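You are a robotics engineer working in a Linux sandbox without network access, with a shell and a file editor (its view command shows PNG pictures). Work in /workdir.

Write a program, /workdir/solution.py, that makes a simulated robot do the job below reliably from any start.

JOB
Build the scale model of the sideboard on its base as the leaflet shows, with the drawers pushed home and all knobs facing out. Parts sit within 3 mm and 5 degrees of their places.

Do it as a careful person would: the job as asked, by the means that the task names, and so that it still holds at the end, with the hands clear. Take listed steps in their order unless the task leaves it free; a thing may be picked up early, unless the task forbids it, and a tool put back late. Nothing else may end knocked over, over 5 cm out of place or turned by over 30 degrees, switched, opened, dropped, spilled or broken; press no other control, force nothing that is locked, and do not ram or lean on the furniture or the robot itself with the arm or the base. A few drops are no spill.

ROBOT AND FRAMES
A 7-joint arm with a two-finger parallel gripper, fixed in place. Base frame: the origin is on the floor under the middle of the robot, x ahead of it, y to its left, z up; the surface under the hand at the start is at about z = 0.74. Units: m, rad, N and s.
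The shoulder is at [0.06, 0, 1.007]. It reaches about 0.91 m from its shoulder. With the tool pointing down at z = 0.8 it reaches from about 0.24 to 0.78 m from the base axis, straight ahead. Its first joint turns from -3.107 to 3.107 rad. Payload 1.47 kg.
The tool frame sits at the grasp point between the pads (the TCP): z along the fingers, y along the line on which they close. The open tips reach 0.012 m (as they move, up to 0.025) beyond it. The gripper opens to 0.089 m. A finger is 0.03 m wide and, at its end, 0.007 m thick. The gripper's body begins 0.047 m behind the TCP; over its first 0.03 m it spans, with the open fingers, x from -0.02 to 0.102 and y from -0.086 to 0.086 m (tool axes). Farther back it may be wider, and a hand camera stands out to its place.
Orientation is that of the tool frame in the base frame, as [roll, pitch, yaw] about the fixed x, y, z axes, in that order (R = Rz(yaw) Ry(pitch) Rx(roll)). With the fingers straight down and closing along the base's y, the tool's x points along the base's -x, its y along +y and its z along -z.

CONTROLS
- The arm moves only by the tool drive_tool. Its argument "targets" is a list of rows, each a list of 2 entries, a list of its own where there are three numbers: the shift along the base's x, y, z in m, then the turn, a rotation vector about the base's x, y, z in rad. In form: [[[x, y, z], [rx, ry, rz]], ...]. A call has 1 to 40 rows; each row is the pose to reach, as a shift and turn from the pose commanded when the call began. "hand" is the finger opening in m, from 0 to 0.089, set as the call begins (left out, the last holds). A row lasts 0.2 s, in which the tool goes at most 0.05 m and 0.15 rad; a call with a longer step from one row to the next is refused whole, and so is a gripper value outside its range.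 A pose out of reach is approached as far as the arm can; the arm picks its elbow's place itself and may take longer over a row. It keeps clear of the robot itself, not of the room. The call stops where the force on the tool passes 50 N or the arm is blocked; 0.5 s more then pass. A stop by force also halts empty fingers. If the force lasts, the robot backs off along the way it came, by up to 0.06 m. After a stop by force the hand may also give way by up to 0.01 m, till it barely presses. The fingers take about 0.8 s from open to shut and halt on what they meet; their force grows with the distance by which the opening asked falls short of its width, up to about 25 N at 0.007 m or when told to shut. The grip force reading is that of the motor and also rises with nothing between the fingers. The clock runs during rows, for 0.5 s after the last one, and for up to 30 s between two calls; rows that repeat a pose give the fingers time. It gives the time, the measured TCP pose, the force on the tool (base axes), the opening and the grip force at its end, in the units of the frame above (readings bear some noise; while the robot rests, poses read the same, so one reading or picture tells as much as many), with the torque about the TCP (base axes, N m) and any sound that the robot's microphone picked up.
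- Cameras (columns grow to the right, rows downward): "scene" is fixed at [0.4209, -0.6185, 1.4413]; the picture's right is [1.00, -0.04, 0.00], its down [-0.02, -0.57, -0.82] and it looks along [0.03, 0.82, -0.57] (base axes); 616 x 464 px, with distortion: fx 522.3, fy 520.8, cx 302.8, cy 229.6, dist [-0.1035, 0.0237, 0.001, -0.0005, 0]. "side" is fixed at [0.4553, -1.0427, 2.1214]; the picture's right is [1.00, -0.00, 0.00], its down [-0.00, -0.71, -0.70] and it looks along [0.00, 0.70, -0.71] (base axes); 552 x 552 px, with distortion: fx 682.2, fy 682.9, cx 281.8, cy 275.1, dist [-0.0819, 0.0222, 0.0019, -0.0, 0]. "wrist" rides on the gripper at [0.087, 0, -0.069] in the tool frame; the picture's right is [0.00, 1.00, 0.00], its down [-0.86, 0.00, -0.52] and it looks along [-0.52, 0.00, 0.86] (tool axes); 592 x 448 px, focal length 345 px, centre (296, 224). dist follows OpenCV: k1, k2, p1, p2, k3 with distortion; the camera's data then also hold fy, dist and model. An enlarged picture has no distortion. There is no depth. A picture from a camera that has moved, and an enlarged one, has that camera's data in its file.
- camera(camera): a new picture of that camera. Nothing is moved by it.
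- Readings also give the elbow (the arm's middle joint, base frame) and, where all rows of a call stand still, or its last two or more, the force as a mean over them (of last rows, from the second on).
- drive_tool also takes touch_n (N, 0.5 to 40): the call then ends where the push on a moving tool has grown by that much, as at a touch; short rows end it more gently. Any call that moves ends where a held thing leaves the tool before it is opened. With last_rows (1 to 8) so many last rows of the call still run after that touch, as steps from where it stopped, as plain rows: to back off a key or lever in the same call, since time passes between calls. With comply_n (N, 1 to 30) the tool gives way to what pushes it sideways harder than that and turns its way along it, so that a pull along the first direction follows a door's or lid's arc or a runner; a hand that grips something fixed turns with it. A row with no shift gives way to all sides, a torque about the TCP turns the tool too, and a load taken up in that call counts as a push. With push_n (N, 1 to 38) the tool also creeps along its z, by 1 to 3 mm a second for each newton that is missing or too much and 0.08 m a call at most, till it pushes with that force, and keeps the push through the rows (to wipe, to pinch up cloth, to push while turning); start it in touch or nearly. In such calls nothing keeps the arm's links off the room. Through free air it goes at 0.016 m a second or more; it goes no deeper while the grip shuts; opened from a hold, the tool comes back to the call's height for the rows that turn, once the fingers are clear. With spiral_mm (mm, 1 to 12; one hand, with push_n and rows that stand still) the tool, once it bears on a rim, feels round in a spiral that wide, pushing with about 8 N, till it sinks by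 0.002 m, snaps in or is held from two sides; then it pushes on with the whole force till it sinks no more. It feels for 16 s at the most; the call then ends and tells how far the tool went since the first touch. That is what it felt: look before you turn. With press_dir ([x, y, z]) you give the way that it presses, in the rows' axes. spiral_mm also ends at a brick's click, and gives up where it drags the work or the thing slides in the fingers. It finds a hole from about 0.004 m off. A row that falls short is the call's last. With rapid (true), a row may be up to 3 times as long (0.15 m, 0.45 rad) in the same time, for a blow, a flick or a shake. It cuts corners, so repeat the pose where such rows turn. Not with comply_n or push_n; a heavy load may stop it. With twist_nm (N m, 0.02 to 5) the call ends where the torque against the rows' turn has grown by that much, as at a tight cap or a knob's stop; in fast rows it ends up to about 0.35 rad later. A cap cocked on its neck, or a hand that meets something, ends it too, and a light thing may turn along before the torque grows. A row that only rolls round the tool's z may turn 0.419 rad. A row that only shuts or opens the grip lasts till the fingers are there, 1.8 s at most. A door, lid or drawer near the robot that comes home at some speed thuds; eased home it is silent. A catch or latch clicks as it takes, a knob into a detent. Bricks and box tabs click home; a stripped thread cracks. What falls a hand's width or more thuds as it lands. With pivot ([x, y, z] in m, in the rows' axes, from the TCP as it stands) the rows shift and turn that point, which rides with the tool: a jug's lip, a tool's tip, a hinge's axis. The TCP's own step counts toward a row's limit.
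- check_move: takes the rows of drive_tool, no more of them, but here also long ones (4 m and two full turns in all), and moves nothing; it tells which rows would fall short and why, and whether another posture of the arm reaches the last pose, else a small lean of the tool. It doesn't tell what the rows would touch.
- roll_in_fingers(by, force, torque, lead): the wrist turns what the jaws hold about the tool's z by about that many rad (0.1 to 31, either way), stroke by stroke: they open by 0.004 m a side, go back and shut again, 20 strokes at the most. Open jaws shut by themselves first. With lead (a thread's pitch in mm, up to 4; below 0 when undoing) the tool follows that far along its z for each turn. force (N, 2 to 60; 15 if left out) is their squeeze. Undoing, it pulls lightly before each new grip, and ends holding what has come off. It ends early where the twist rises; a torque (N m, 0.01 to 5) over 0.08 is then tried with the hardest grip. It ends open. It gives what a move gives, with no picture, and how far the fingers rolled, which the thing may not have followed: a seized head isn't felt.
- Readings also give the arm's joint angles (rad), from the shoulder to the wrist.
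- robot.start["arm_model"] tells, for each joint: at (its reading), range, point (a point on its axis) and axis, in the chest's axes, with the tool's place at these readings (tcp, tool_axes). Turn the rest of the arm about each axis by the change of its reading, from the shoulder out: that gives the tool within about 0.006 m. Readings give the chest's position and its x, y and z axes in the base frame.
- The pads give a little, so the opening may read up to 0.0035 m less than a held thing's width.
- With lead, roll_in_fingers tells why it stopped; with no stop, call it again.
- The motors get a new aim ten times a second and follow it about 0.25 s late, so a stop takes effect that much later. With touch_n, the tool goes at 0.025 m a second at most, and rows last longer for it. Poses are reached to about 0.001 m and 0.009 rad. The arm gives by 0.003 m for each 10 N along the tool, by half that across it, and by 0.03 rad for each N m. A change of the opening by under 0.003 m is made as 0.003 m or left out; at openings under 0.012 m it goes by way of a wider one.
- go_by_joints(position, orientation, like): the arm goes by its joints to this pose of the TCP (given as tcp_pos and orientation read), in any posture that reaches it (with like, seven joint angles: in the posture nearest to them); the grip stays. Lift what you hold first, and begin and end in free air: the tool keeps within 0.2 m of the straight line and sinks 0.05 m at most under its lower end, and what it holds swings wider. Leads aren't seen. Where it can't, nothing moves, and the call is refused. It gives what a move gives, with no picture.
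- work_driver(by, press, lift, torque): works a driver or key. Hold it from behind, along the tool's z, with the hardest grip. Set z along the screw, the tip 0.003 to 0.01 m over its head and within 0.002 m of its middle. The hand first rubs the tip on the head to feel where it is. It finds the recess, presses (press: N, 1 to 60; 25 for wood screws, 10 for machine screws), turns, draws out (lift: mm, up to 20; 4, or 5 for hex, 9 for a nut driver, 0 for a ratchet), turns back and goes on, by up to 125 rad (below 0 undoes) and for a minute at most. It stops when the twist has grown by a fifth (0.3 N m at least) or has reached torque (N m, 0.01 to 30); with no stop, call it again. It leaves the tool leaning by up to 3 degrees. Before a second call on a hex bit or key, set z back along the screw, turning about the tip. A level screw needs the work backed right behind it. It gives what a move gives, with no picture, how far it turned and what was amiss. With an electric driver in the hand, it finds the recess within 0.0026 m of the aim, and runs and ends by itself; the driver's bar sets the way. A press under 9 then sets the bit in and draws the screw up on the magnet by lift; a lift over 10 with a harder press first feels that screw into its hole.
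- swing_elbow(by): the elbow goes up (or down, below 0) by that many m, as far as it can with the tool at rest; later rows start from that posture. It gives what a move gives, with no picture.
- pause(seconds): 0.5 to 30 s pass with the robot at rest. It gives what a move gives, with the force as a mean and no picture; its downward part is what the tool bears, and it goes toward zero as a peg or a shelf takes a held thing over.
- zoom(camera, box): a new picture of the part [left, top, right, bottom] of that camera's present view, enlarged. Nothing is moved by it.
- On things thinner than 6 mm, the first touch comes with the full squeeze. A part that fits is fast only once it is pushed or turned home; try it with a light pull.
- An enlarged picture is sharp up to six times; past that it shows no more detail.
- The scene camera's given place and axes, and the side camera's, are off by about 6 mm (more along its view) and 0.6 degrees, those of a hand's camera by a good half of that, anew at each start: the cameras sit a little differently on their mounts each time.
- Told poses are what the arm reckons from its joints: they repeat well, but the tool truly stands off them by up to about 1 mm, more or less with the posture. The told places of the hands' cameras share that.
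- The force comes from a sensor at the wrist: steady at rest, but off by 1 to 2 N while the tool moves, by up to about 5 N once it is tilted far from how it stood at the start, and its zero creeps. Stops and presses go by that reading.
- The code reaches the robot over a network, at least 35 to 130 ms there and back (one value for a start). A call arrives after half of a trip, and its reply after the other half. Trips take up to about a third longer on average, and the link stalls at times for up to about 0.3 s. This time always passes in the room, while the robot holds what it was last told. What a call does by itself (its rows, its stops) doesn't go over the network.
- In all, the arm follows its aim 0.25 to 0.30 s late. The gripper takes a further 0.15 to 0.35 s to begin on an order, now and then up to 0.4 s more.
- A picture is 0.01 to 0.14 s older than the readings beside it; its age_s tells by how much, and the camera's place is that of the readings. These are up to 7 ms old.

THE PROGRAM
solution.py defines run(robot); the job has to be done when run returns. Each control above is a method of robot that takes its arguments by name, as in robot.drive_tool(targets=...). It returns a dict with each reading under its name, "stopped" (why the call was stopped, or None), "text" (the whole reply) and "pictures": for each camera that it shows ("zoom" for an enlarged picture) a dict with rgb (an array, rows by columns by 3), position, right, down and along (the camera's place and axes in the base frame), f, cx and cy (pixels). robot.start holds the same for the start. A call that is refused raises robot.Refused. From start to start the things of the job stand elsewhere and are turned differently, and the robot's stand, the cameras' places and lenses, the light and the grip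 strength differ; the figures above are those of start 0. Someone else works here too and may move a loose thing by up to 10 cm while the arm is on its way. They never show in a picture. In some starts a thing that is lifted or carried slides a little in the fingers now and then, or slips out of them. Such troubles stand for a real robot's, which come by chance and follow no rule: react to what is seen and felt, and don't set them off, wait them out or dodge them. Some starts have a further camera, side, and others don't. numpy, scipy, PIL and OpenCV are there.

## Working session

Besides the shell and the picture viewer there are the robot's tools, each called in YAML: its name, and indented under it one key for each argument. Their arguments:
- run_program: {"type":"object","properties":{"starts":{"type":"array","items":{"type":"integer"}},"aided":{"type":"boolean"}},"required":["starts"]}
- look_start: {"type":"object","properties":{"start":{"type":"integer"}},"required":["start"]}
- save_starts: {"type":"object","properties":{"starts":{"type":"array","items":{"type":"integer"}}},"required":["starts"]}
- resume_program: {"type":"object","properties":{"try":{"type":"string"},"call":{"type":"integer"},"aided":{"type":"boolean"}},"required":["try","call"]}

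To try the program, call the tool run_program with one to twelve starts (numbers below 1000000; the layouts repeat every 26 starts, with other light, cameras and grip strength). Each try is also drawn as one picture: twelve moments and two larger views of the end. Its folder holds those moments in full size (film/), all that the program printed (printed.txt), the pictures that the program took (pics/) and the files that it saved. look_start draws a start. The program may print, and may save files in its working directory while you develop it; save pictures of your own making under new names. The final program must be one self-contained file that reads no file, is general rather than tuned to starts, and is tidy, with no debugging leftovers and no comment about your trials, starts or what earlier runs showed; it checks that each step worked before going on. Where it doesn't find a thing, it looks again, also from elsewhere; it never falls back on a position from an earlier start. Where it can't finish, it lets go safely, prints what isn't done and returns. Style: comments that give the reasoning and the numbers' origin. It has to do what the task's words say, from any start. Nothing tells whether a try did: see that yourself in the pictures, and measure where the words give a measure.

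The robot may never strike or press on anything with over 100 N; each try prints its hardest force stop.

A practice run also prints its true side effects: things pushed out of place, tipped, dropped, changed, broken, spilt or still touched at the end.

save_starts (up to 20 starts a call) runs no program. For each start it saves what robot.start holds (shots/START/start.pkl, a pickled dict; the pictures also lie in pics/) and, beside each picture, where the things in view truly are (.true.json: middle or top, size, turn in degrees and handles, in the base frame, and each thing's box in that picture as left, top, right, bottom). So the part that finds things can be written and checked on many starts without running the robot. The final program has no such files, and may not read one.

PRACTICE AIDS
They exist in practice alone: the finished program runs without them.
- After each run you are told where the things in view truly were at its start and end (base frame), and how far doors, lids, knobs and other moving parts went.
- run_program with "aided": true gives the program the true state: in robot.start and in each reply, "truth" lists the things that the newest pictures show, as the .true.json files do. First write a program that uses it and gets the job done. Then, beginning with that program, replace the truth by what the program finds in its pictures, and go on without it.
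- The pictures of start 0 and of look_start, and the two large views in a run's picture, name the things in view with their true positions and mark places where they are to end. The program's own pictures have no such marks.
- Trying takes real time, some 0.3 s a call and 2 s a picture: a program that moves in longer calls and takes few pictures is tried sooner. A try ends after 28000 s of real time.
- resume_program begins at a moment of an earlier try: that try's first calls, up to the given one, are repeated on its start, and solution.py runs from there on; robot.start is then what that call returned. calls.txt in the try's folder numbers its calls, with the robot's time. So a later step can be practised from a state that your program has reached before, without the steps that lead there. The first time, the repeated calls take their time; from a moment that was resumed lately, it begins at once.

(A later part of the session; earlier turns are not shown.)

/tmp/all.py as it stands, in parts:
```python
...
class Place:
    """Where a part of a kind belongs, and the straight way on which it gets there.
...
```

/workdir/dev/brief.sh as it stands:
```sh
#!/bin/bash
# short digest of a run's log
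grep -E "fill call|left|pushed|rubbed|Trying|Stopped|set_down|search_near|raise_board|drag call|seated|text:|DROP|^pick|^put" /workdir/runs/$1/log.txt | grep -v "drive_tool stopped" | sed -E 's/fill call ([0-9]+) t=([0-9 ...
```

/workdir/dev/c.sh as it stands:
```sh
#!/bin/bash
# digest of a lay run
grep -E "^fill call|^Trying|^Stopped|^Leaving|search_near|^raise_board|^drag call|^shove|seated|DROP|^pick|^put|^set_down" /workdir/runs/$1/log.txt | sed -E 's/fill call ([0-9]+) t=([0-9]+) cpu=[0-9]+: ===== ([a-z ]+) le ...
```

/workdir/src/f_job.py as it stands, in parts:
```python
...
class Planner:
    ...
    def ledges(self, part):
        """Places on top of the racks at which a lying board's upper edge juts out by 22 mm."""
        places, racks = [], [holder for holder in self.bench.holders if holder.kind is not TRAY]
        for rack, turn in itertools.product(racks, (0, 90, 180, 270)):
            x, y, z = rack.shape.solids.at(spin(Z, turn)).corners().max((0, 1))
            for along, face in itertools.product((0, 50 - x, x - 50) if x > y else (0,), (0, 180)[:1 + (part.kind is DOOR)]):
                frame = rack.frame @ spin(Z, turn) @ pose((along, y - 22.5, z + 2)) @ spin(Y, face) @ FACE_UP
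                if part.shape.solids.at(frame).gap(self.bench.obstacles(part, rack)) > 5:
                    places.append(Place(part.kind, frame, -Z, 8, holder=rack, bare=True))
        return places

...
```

```bash
cd /workdir && cat src/c_arm.py; sed -n 1,40p src/a_geom.py; dev/c.sh 047_start133 1500 | grep -E "#5|#6|#3"
```

```text
# ---------------------------------------------------------------------------- the arm

OUT_OF_REACH = "out of reach"


class Kinematics:
    """The arm's joints, from the model that the robot gives at the start."""

    def __init__(self, start):
        model, chest = start["arm_model"], np.eye(4)
        chest[:3, :3] = np.transpose(start["chest axes"])
        chest[:3, 3] = 1000 * np.array(start["chest position"])
        self.zero, self.limits = np.array(model["at"]), np.array(model["range"])
        self.points = apply(chest, 1000 * np.array(model["point"]))
        self.axes = np.array(model["axis"]) @ chest[:3, :3].T
        self.axes /= np.linalg.norm(self.axes, axis=1, keepdims=True)
        self.tool = chest @ pose(1000 * np.array(model["tcp"]),
                                 Rotation.from_matrix(np.transpose(model["tool_axes"])).as_rotvec())
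        self.shoulder = self.points[1]
        # The sixth joint can be as far from the shoulder as the straight arm is long. It lies
        # behind the TCP and off the tool's axis, on the side that the last joint turns it to.
        self.length = np.linalg.norm(self.points[3] - self.shoulder) + np.linalg.norm(self.points[5] - self.points[3])
        wrist = apply(inverse(self.tool), self.points[5])
        self.behind, self.aside = -wrist[2], np.hypot(*wrist[:2])

    def spare_reach(self, tool):
        """How much further the arm could stretch with the tool at this pose."""
        shoulder = apply(inverse(tool), self.shoulder)
        return self.length - np.hypot(np.hypot(*shoulder[:2]) - self.aside, shoulder[2] + self.behind)

    def forearm(self, tool):
        """A bar from the wrist halfway to the shoulder. The elbow may swing to the side, but is never much lower."""
        wrist = apply(tool, -self.behind * Z)
        back = self.shoulder - wrist
        return Solids(np.linalg.qr(np.c_[back, Z, X])[0], wrist + back / 4, (np.linalg.norm(back) / 4 + 40, 65, 100))

    def within_reach(self, tool):
        """The pose, drawn in towards the robot as far as is needed to reach it."""
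        inward = (self.shoulder - tool[:3, 3]) * (1, 1, 0)
        for share in np.arange(0, 0.6, 0.004):
            if self.spare_reach(shifted(tool, share * inward)) > 3:
                break
        return shifted(tool, share * inward)

    def forward(self, angles):
        turns = Rotation.from_rotvec(self.axes * (angles - self.zero)[:, None]).as_matrix()
        frame, link, points, axes = np.eye(4), np.eye(4), [], []
        for point, axis, turn in zip(self.points, self.axes, turns):
            points.append(apply(frame, point))
            axes.append(frame[:3, :3] @ axis)
            link[:3, :3], link[:3, 3] = turn, point - turn @ point
            frame = frame @ link
        return frame @ self.tool, np.array(points), np.array(axes)

    def polar(self, tool):
        """Bearing and radius about the first joint, height, then the tool's roll and lean.

        A roll of 0 has the camera on the far side. The last joint follows the roll, and cannot
        pass through 180 degrees, where the camera faces the robot.
        """
        out = tool[:3, 3] - self.shoulder
        relative = spin(Z, -heading(out)) @ tool @ spin(X, 180)
        lean = np.cross(Z, relative[:3, 2])
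        lean *= np.arccos(np.clip(relative[2, 2], -1, 1)) / (np.linalg.norm(lean) + 1e-12)
        roll = heading((pose(turn=-lean) @ relative)[:3, 0])
        return np.array([heading(out), np.hypot(*out[:2]), tool[2, 3], roll, *np.degrees(lean[:2])])

    def from_polar(self, polar):
        bearing, radius, height, roll, *lean = polar
        return (pose((*self.shoulder[:2], height)) @ spin(Z, bearing) @ pose((radius, 0, 0), np.radians([*lean, 0]))
                @ spin(Z, roll) @ spin(X, 180))

    def posture(self, tool):
        """Joint angles for the pose with the elbow straight up, or None."""
        if self.spare_reach(tool) < 2:
            return None
        bearing, _, _, roll, *_ = self.polar(tool)
        angles, free = np.array([np.radians(bearing), 0.2, 0, 1.5, 0, 1.3, -np.radians(roll)]), [0, 1, 3, 4, 5, 6]
        for _ in range(40):
            reached, points, axes = self.forward(angles)
            # A radian is weighed as 300 mm, about the length of the hand.
            error = np.r_[tool[:3, 3] - reached[:3, 3], 300 * turn_of(tool @ inverse(reached))]
            if np.linalg.norm(error) < 0.3:
                inside = (angles > self.limits[:, 0] + 0.05) & (angles < self.limits[:, 1] - 0.05)
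                return angles if inside.all() else None
            slope = np.r_[np.cross(axes, reached[:3, 3] - points).T, 300 * axes.T][:, free]
            step = slope.T @ np.linalg.solve(slope @ slope.T + 25 * np.eye(6), error)
            angles[free] += step * min(1.0, 0.5 / np.abs(step).max())
        return None

    def strain(self, tool):
        """0 for an easy pose; it grows near the limits of reach and roll and with a straight wrist."""
        angles = self.posture(tool)
        # The arm turns its wrist over rather than bend it backwards, and may then run into a joint's end.
        # A mast stands behind the robot's left shoulder; the forearm meets it with the wrist at x = -0.12 m.
        if angles is None or abs(angles[6]) > 2.85 or angles[5] < 0.1 or apply(tool, -self.behind * Z)[0] < -80:
            return np.inf
        return (max(0.0, 1 - self.spare_reach(tool) / 15) + 2 * max(0.0, abs(angles[6]) - 2.3)
                + 8 * max(0.0, 0.35 - angles[5]) + max(0.0, abs(angles[4]) - 1.2))


class Arm:
    """Moves the hand and takes its pictures.

    Poses are kept in the frame that the camera's told pose implies: that reading has no noise,
    while the TCP's reading has a small steady offset from it and some noise.
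    """

    def __init__(self, robot):
        self.robot, self.joints, self.camera = robot, Kinematics(robot.start), Camera(robot, "wrist")
        # The reading has 0.15 mm of noise; its offset may be 0.7 mm and the mount's 3 mm.
        self.bias, self.normal, self.right = np.zeros(3), np.diag(np.repeat([0.15 / 0.7, 0.15 / 3], 3) ** 2), np.zeros(6)
        self.read(robot.start)
        self.aim = self.at
        self.anchor(robot.start["pictures"]["wrist"])

    def read(self, reply):
        self.reading = pose(1000 * np.array(reply["tcp_pos"]), Rotation.from_euler("xyz", reply["orientation"]).as_rotvec())
        self.at = shifted(self.reading, self.bias)
        self.opening = 1000 * reply["gripper_width"]
        self.angles = np.array(reply["joint angles"])
        self.force = np.array(reply["contact_force"])

    def anchor(self, picture):
        """Takes the pose from a picture, and corrects the aim, which the next rows start from.

        The reading's offset stays put in the room and the mount's turns with the tool, so least
        squares over all pictures tell them apart. Each move ends about 0.3 mm and 0.15 degrees
        off its aim, anew each time, so only a third of a difference of that size is taken over.
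        """
        tool = told_camera(picture) @ inverse(MOUNT)
        rows = np.c_[np.eye(3), tool[:3, :3]]
        self.normal += rows.T @ rows
        self.right += rows.T @ (tool - self.reading)[:3, 3]
        self.bias, mount = np.linalg.solve(self.normal, self.right).reshape(2, 3)
        self.at = tool @ pose(-mount)
        share = 0.35 if distance(self.at, self.aim) < 1.3 and angle_between(self.at, self.aim) < 0.6 else 1.0
        self.aim = blend(self.aim, self.at, share)

    def look(self, points=()):
        """A view of the hand camera, enlarged to the points."""
        picture = self.camera.picture(self.at @ MOUNT, points, 12.0)
        self.anchor(picture)
        return View(picture, self.camera.lens, fingers(self.opening).grown(0.7).at(self.at))

    def solids(self):
        """The hand, and the links as bars 130 mm thick: what the arm hides from the fixed cameras."""
        points = self.joints.forward(self.angles)[1]
        whole = hand(self.opening).at(self.at)
        for start, end in itertools.pairwise([points[1] - 300 * Z, points[1], points[3], points[5]]):
            axes = np.linalg.qr(np.c_[end - start, X, Y])[0]
            whole += Solids(axes, (start + end) / 2, (np.linalg.norm(end - start) / 2 + 50, 65, 65))
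        return whole

    def follow(self, path, **options):
        """Drives through the poses; gives the reason if the robot stops on the way."""
        path = list(path)
        while path:
            rows = []
            # A call has 40 rows at most, and a rotation vector is only clear below half a turn.
            while path and len(rows) < 40 and angle_between(path[0], self.aim) < 170:
                last = path.pop(0)
                rows.append([((last[:3, 3] - self.aim[:3, 3]) / 1000).tolist(), turn_of(last @ inverse(self.aim)).tolist()])
            reply = self.robot.drive_tool(targets=rows, **options)
            self.read(reply)
            if reply["stopped"] or OUT_OF_REACH in reply["text"]:
                self.aim = self.at
                if "left the tool" in (reply["stopped"] or ""):
                    raise Trouble("the part slipped out of the fingers")
                return reply["stopped"] or OUT_OF_REACH
            self.aim = last
        return None

    def go(self, goal, step=45.0, rest=1, **options):
        """A straight move; the last row is repeated to let the arm, which follows late, come to rest."""
        return self.follow(line(self.aim, goal, step) + [goal] * rest, **options)

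    def feel(self, goal, force=5.0):
        """A straight move that ends at a touch; gives how far short of the goal it ended.

        A stop takes effect 0.25 s late, so the first and last 9 mm, where touches are due, go at
        7.5 mm/s. 5 N is well above the sensor's error of 2 N and too little to shift a held part.
        """
        way = goal[:3, 3] - self.aim[:3, 3]
        way /= np.linalg.norm(way) + 1e-9
        rows = line(self.aim, goal, 1.5)
        rows = rows[:6] + rows[6:-6][2::3] + rows[6:][-6:]
        if not self.follow(rows + [goal], touch_n=force):
            return 0.0
        left = max(0.0, (goal - self.at)[:3, 3] @ way)
        self.aim = shifted(goal, -left * way)
        return left

    def rub(self, path, force, **options):
        """Follows the path while pressing down; the first rows give the force time to build up."""
        self.follow([self.aim] * 3 + path, push_n=force, press_dir=[0, 0, -1], **options)
        self.aim = self.at

    def grip(self, opening):
        self.follow([self.aim], hand=opening / 1000)

    def rise(self, height):
        """Goes straight up, as far as the arm's reach allows."""
        path = [self.aim]
        for rise in np.arange(40, height + 40 - self.aim[2, 3], 40):
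            path += line(path[-1], self.joints.within_reach(shifted(self.aim, rise * Z)), 48.0)
        self.follow(path)

    def unfold(self):
        """Goes by the joints, high over the bench, into the posture with the elbow up and the camera on the far side."""
        bearing = self.joints.polar(self.aim)[0]
        self.rise(TABLE + 420)
        for limit, radius in itertools.product((70, 35, 0), (520, 440)):
            goal = self.joints.from_polar([np.clip(bearing, -limit, limit), radius, TABLE + 460, 0, 0, 0])
            try:
                self.read(self.robot.go_by_joints(
                    position=(goal[:3, 3] / 1000).tolist(), like=self.joints.posture(goal).tolist(),
                    orientation=Rotation.from_matrix(goal[:3, :3]).as_euler("xyz").tolist()))
            except self.robot.Refused:
                continue
            self.aim = self.at
            return

    def routes(self, goal):
        """Ways to the goal: up, round the first joint and down; the low and direct ones first."""
        first, last = self.joints.polar(self.aim), self.joints.polar(goal)
        for rise, radius in sorted(itertools.product(range(0, 330, 20), (2000, 520, 400)),
                                   key=lambda way: way[0] + 60 * (way[1] < 2000) + 30 * (way[1] < 500)):
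            corners = [first]
            for end, inward in ((first, False), (first, True), (last, True), (last, False)):
                corner = end.copy()
                corner[2] = max(first[2], last[2]) + rise
                corner[1] = min(end[1], radius) if inward else end[1]
                corners.append(corner)
            corners.append(last)
            path = [self.aim]
            for start, end in zip(corners, corners[1:]):
                change = np.abs(end - start)
                length = np.linalg.norm([np.radians(change[0]) * max(start[1], end[1]), change[1], change[2]])
                turn = abs((end - start)[0] + (end - start)[3]) + np.hypot(*change[4:])
                count = int(np.ceil(max(length / 42, turn / 7.5) - 0.01))
                for k in range(1, count + 1):
                    between = self.joints.within_reach(self.joints.from_polar(start + (end - start) * k / count))
                    path += line(path[-1], between, 48.0)
                # A repeated row keeps the arm, which follows late, from cutting the corner.
                path += path[-1:] * (count > 0)
            yield path + line(path[-1], goal, 48.0)

    def free_route(self, goal, body, obstacles):
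        def room(tool):
            return (body.at(tool) + self.joints.forearm(tool)).gap(obstacles, 25.0)

        def clear(tool, margin):
            return room(tool) > min([margin] + [gap - 1.5 + 0.5 * np.linalg.norm((tool - end)[:2, 3]) for end, gap in ends])

        ends = [(end, room(end)) for end in (self.aim, goal)]
        # 20 mm covers tracking and the obstacles' uncertainty; less has to do right over the ends and in tight spots.
        for margin in (20.0, 6.0, 0.0):
            for path in self.routes(goal):
                if all(clear(tool, margin) for start, end in itertools.pairwise(path) for tool in line(start, end, 22.0)):
                    return path[1:]
        raise Trouble("there is no free way for the hand")

    def travel(self, goal, obstacles, load=None, opening=None):
        """Goes to the goal through free air, with the load (in the tool frame) clear of everything."""
        body, options = hand(self.opening) + (load or Solids()), {}
        if opening is not None:
            body, options = body + fingers(opening), {"hand": opening / 1000}
        # The elbow wanders, as the third joint shows, until the first joint is at its end.
        for wound_up in (load is None and abs(self.angles[2]) > 0.7, True):
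            if wound_up:
                self.unfold()
            stopped = self.follow(self.free_route(goal, body, obstacles), **options)
            if stopped != OUT_OF_REACH:
                break
        if stopped:
            raise Trouble(f"the arm stopped on its way: {stopped}")

    def view_poses(self, point, away, obstacles, rolls=(0, 45, -45, 90, -90, 135, -135), slants=(0, 15, 31, -15, -30)):
        """Poses from which the camera sees the point; the easy ones, and those listed early, first."""
        options = []
        for (rank, slant), (order, roll) in itertools.product(enumerate(slants), enumerate(rolls)):
            upright = spin(Z, heading(point - self.joints.shoulder) + roll) @ spin(X, 180)
            tool = upright @ spin(Y, np.degrees(np.arcsin(-MOUNT[0, 2])) - slant)
            tool = shifted(tool, point - apply(tool @ MOUNT, (0, 0, away)))
            if (hand(WIDEST).at(tool) + self.joints.forearm(tool)).gap(obstacles) > 20:
                options.append((0.3 * rank + 0.05 * order + self.joints.strain(tool), tool))
        tools = [tool for cost, tool in sorted(options, key=lambda option: option[0]) if cost < np.inf]
        if not tools:
            raise Trouble("the camera cannot get over the spot")
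        return tools
"""Builds the scale model of the sideboard as its leaflet shows.

Every part is known as a set of boxes. A part is located by laying the edges of those boxes
over the edges in the hand camera's pictures: where it lies, again just before the fingers
close, in the hand over its place, and once more when it has been let go. The same boxes keep
the hand clear of everything on the bench. Parts go in by touch, and the depth that they reach
tells whether they are seated.

Lengths are in mm and poses are 4 x 4 matrices; metres appear only in the calls to the robot.
The model's frame stands on the middle of its base: x to the right as seen from the front,
y to the back, z up. The front is the side that faces the robot, as the leaflet does.
"""
import contextlib
import functools
import itertools

import cv2
import numpy as np
from scipy.spatial import cKDTree
from scipy.spatial.transform import Rotation

TABLE = 740.0
X, Y, Z = np.eye(3)


class Trouble(Exception):
    """A step did not work out; the message says which and how."""


# ---------------------------------------------------------------------------- poses

def pose(shift=(0, 0, 0), turn=(0, 0, 0)):
    """A pose from a shift and a rotation vector."""
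    result = np.eye(4)
    result[:3, :3] = cv2.Rodrigues(np.array(turn, float))[0]
    result[:3, 3] = shift
    return result


def spin(axis, degrees):
 DROP wide flat;#3; True 615.5 64.0 742.0 ;drag@232 wide by [-22. 22. -0.] turn 0;drag@239 wide by [ -1. -30. 0.] turn 2;pick@247 w 89 d 3;TRY: the fingers did not close on the wide.; True 595.1 69.5 742.0 ;pick@282 w 89 d 3;put(-410 -119 -5);raise_board@307 tilt 0 z 767 swing 35 open 20 lean 55;pick@312 w 4 d 16
 DROP narrow flat;#5; True 615.0 -250.3 742.0 ;pick@444 w 68 d 3;put(-410 -119 -5);TRY: the narrow has slid too far in the fingers.;set_down@456 ;put(148 130 -30); True 615.1 -249.5 742.0 ;pick@486 w 68 d 3;put(-410 -119 -5);TRY: the narrow has slid too far in the fingers.;set_down@497 ;put(149 130 -30); True 615.4 -250.1 742.0 ;pick@526 w 68 d 3;put(-410 -119 -5);raise_board@553 tilt 0 z 767 swing 35 open 20 lean 55;pick@558 w 4 d 16;put(-36 35 44); seat; seat; seat
 DROP narrow flat;#6; True 635.9 -91.6 742.0 ;pick@621 w 68 d 3;put(-410 -119 -5);TRY: the narrow has slid too far in the fingers.;set_down@632 ;put(-9 151 -29); True 636.1 -92.0 742.0 ;pick@661 w 68 d 3;put(-410 -119 -5);TRY: the narrow has slid too far in the fingers.;set_down@673 ;put(-8 152 -29); True 635.7 -91.7 742.0 ;pick@704 w 68 d 3;put(-410 -119 -5);raise_board@731 tilt 0 z 767 swing 35 open 20 lean 55;pick@736 w 4 d 16;put(36 35 44); seat; seat; seat
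```

```bash
cd /workdir && cp -r src /tmp/src_v9 && cat > /tmp/e.py <<'EOF'
from dev.ed import *
sub(F, "places.append(Place(part.kind, frame, -Z, 8, holder=rack, bare=True))", "places.append(Place(part.kind, frame, -Z, 8, (0, 1.5, 3), rack, bare=True))")
EOF
PYTHONPATH=. python3 /tmp/e.py && ./build.sh dev/hook.py && cat build.sh && cat dev/hook.py | head -120; cat dev/b.sh
```

```text
#!/bin/bash
cd /workdir
python3 - "$@" <<'PY'
import glob,sys
parts=[open(f).read().strip('\n') for f in sorted(glob.glob('src/*.py'))]
if len(sys.argv)==1: parts=['\n'.join(l for l in p.split('\n') if not l.endswith('# DEV')) for p in parts]
parts+=[open(f).read() for f in sys.argv[1:]]
open('solution.py','w').write('\n\n\n'.join(parts)+'\n')
PY
python3 -c "import solution"
# ---- dev hook
import pickle as _pickle, sys as _sys, traceback as _tb, time as _time
_LOG=open('log.txt','w'); _N=[0]; _REC=[]; _DEPTH=[0]; _T=[0.0]
_print=print
def print(*a):
    _print(*a,file=_LOG); _LOG.flush()
    if str(a[0]).startswith(('Stopped','The sideboard')): _print(str(a[0])[:90])
def _ps(F):
    return '(%.1f %.1f %.1f | %.1f %.1f %.1f)'%(*F[:3,3],*np.degrees(turn_of(F)))
def _name(shape):
    for k,v in globals().items():
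        if v is shape or getattr(v,'shape',None) is shape or getattr(v,'full',None) is shape: return k
    return 'guide'
def _wrap(fn):
    def inner(views,shape,start,*a,**k):
        _DEPTH[0]+=1
        try: fit=fn(views,shape,start,*a,**k)
        finally: _DEPTH[0]-=1
        caller=_sys._getframe(1).f_code.co_name
        if _DEPTH[0]==0 and caller not in ('detect','fit_from','<genexpr>'):
            print('    #%d %s %s %s pics %s score %.2f shown %d d=%s'%(len(_REC),caller,fn.__name__,_name(shape),[v.number for v in views][-3:],fit.score,fit.shown,_ps(inverse(start)@fit.frame)))
            _REC.append(dict(caller=caller,fn=fn.__name__,views=[v.number for v in views],shape=_name(shape),start=start,args=[_plain(x) for x in a],kw={n:_plain(x) for n,x in k.items()},frame=fit.frame,tolds=[v.told for v in views],guide=_plain(shape) if _name(shape)=='guide' and len(shape.points)<4000 else None))
        return fit
    return inner
def _plain(x):
    if isinstance(x,Solids): return ('Solids',x.axes,x.centres,x.halves)
    if isinstance(x,Shape): return ('Shape',_plain(x.solids),*[getattr(x,n).astype(np.float32) for n in ('points','tangents','normals','chamfers','weights')])
    return x
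refine=_wrap(refine); locate=_wrap(locate)
_VIEWS=[]; _vinit=View.__init__
_LENSES=[]
def _init(self,picture,lens,robot=Solids()):
    _vinit(self,picture,lens,robot); self.number=len(_VIEWS)
    if lens not in _LENSES: _LENSES.append(lens)
    _VIEWS.append(dict(png=cv2.imencode('.jpg',picture['rgb'],[1,97,cv2.IMWRITE_JPEG_SAMPLING_FACTOR,cv2.IMWRITE_JPEG_SAMPLING_FACTOR_444])[1],told=self.told,f=self.focal,c=self.centre,robot=_plain(robot),lens=_LENSES.index(lens),call=_R[0].n))
View.__init__=_init
_CALLS=[]
class _Robot:
    def __init__(s,r): s.r=r; s.start=r.start; s.Refused=r.Refused; s.n=0
    def __getattr__(s,name):
        f=getattr(s.r,name)
        def call(**k):
            rep=f(**k); s.n+=1; _T[0]=rep.get('time_s',_T[0])
            _CALLS.append((s.n,name,k,{a:b for a,b in rep.items() if a not in ('pictures','truth')}))
            if rep.get('stopped'): print('      call %d t=%.0f %s stopped: %s F=%s w=%.1f'%(s.n,_T[0],name,rep['stopped'][:150],rep.get('contact_force'),1000*rep.get('gripper_width',0)))
            extra=[l for l in rep.get('text','').split('\n') if any(w in l.lower() for w in ('sound','heard','short','thud','click'))]
            if extra and not rep.get('stopped'): print('      call %d t=%.0f text: %s'%(s.n,_T[0],' | '.join(extra)[:200]))
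            return rep
        return call
def _trace(cls,name,show):
    f=getattr(cls,name)
    def inner(self,*a,**k):
        print('%s call %d t=%.0f cpu=%.0f: %s'%(name,_R[0].n,_T[0],_time.process_time(),show(self,*a)))
        return f(self,*a,**k)
    setattr(cls,name,inner)
_R=[None]
_trace(Builder,'pick',lambda s,p,g,pl:'%s at %s tilt %.0f cost %.2f w %.0f d %.0f tool %s'%(p.kind.name,_ps(p.frame),np.degrees(np.arccos(np.clip(p.frame[2,2],-1,1))),g.cost,g.width,g.depth,np.round(s.arm.joints.polar(p.frame@g.tool))))
_trace(Builder,'put',lambda s,p,g:'%s w=%.1f q=%s'%(_ps(inverse(s.bench.base.frame)@g),s.arm.opening,s.arm.angles.round(1)))
_trace(Builder,'fill',lambda s,p:'===== %s lens %s'%(p.kind.name,_ps(s.arm.camera.lens.offset)))
_trace(Builder,'drag',lambda s,p,t,e:'%s by %s turn %.0f tool %s'%(p.kind.name,(e-p.frame)[:3,3].round(),angle_between(e,p.frame),np.round(s.arm.joints.polar(t))))
_trace(Builder,'raise_board',lambda s,p,r:'tilt %.0f z %.0f swing %.0f open %.0f lean %.0f tool %s'%(np.degrees(np.arccos(min(1,abs(p.frame[2,1])))),p.frame[2,3],angle_between(r.frame,p.frame),r.opening,np.degrees(np.arccos(-r.start[2,2])),np.round(s.arm.joints.polar(r.start))))
_trace(Builder,'push_home',lambda s,p,pl:'%s'%(p.kind.name))
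_trace(Builder,'set_down',lambda s,*p:'')
_trace(Arm,'unfold',lambda s:'q=%s'%s.angles.round(1))
_trace(Bench,'find_again',lambda s,p,spot:'%s at %s spot %s'%(p.kind.name,_ps(p.frame),np.round(spot)))
_STATES=[]
def _state(b):
    return dict(base=b.base.frame,fixtures=[(_name(t.shape),t.frame) for t in b.fixtures+b.holders],green=b.green,top=b.top,
        parts=[(_name(p.shape),p.frame,p.seated) for p in b.parts])
_fill=Builder.fill
def _fill2(self,place):
    _STATES.append(_state(self.bench))
    _fill(self,place)
Builder.fill=_fill2
_DROPS=[]; _search_near=Bench.search_near
def _search_near2(self,views,part,middle,*a):
    _DROPS.append(dict(part=self.parts.index(part),last=pose(middle),h=0,k=0,views=[v.number for v in views],state=_state(self),truth=None))
    _pickle.dump(_DROPS,open('drops.pkl','wb'))
    ok=_search_near(self,views,part,middle,*a)
    _DROPS[-1]['found']=part.frame if ok else None; _pickle.dump(_DROPS,open('drops.pkl','wb'))
    print('  search_near pics',[v.number for v in views],ok,_ps(part.frame),'cpu=%.0f'%_time.process_time())
    return ok
Bench.search_near=_search_near2
_recover=Builder.recover
def _recover2(self,part,place):
    if 0: _print(('trouble t=%.0f %s'%(_T[0],_sys.exc_info()[1]))[:120])
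    _R[0].camera(camera='scene')
    _recover(self,part,place)
Builder.recover=_recover2
_run=run
def run(robot):
    _R[0]=_Robot(robot)
    try: _run(_R[0])
    except Exception:
        t=_tb.format_exc(); print(t); _print(t[-400:])
    finally:
        _pickle.dump(dict(views=_VIEWS,rec=_REC,states=_STATES,lenses=[l.offset for l in _LENSES],calls=_CALLS,start={k:v for k,v in robot.start.items() if k!="pictures"}),open('rec.pkl','wb'))
        _print('end t=%.0f cpu=%.0f'%(_T[0],_time.process_time()))
#!/bin/bash
# digest of the fills that had trouble
for r in "$@"; do echo "== $r"; /workdir/dev/brief.sh $r 9000 'TRY|Stopped|raise_b|pick.*pick' | sed -E 's/; left [0-9.-]+ push \[[^]]*\]//g; s/; left [0-9.-]+ short \[[^]]*\]/;L/g; s/(;L)+/;L/g; s/(;seat [0-9./ a-z-]+)+/;seat/g; s/ call [0-9]+ t=[0-9]+ text: heard: [a-z, ]+;//g; s/ text: out of reach, approached as far as the arm can: row [0-9]+ \(row [0-9]+://g; s/ \(1 is at the shoulder\)[^)]*\)//g; s/ at its end//g;s/TRY: dropped.;//g; s/ Not in place.*//; s/can be taken so that it goes in its place/../g; s/(found@[0-9]+ False)[^;]*/\1/g; s/(found@[0-9]+) True ([0-9-]+)\.[0-9] ([0-9-]+)\.[0-9] ([0-9-]+)\.[0-9] /\1 \2 \3 \4/g; s/;put; left/ left/g; s/ cost / c/g; s/ proud [0-9.-]+//g; s/pick@[0-9]+ tilt [0-9]+ c[0-9.]+ w [0-9]+ d [0-9]+;DROP [a-z ]+ ([0-9]+) [0-9]+/DROP \1/g' | cut -c1-${W:-600}; done
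```

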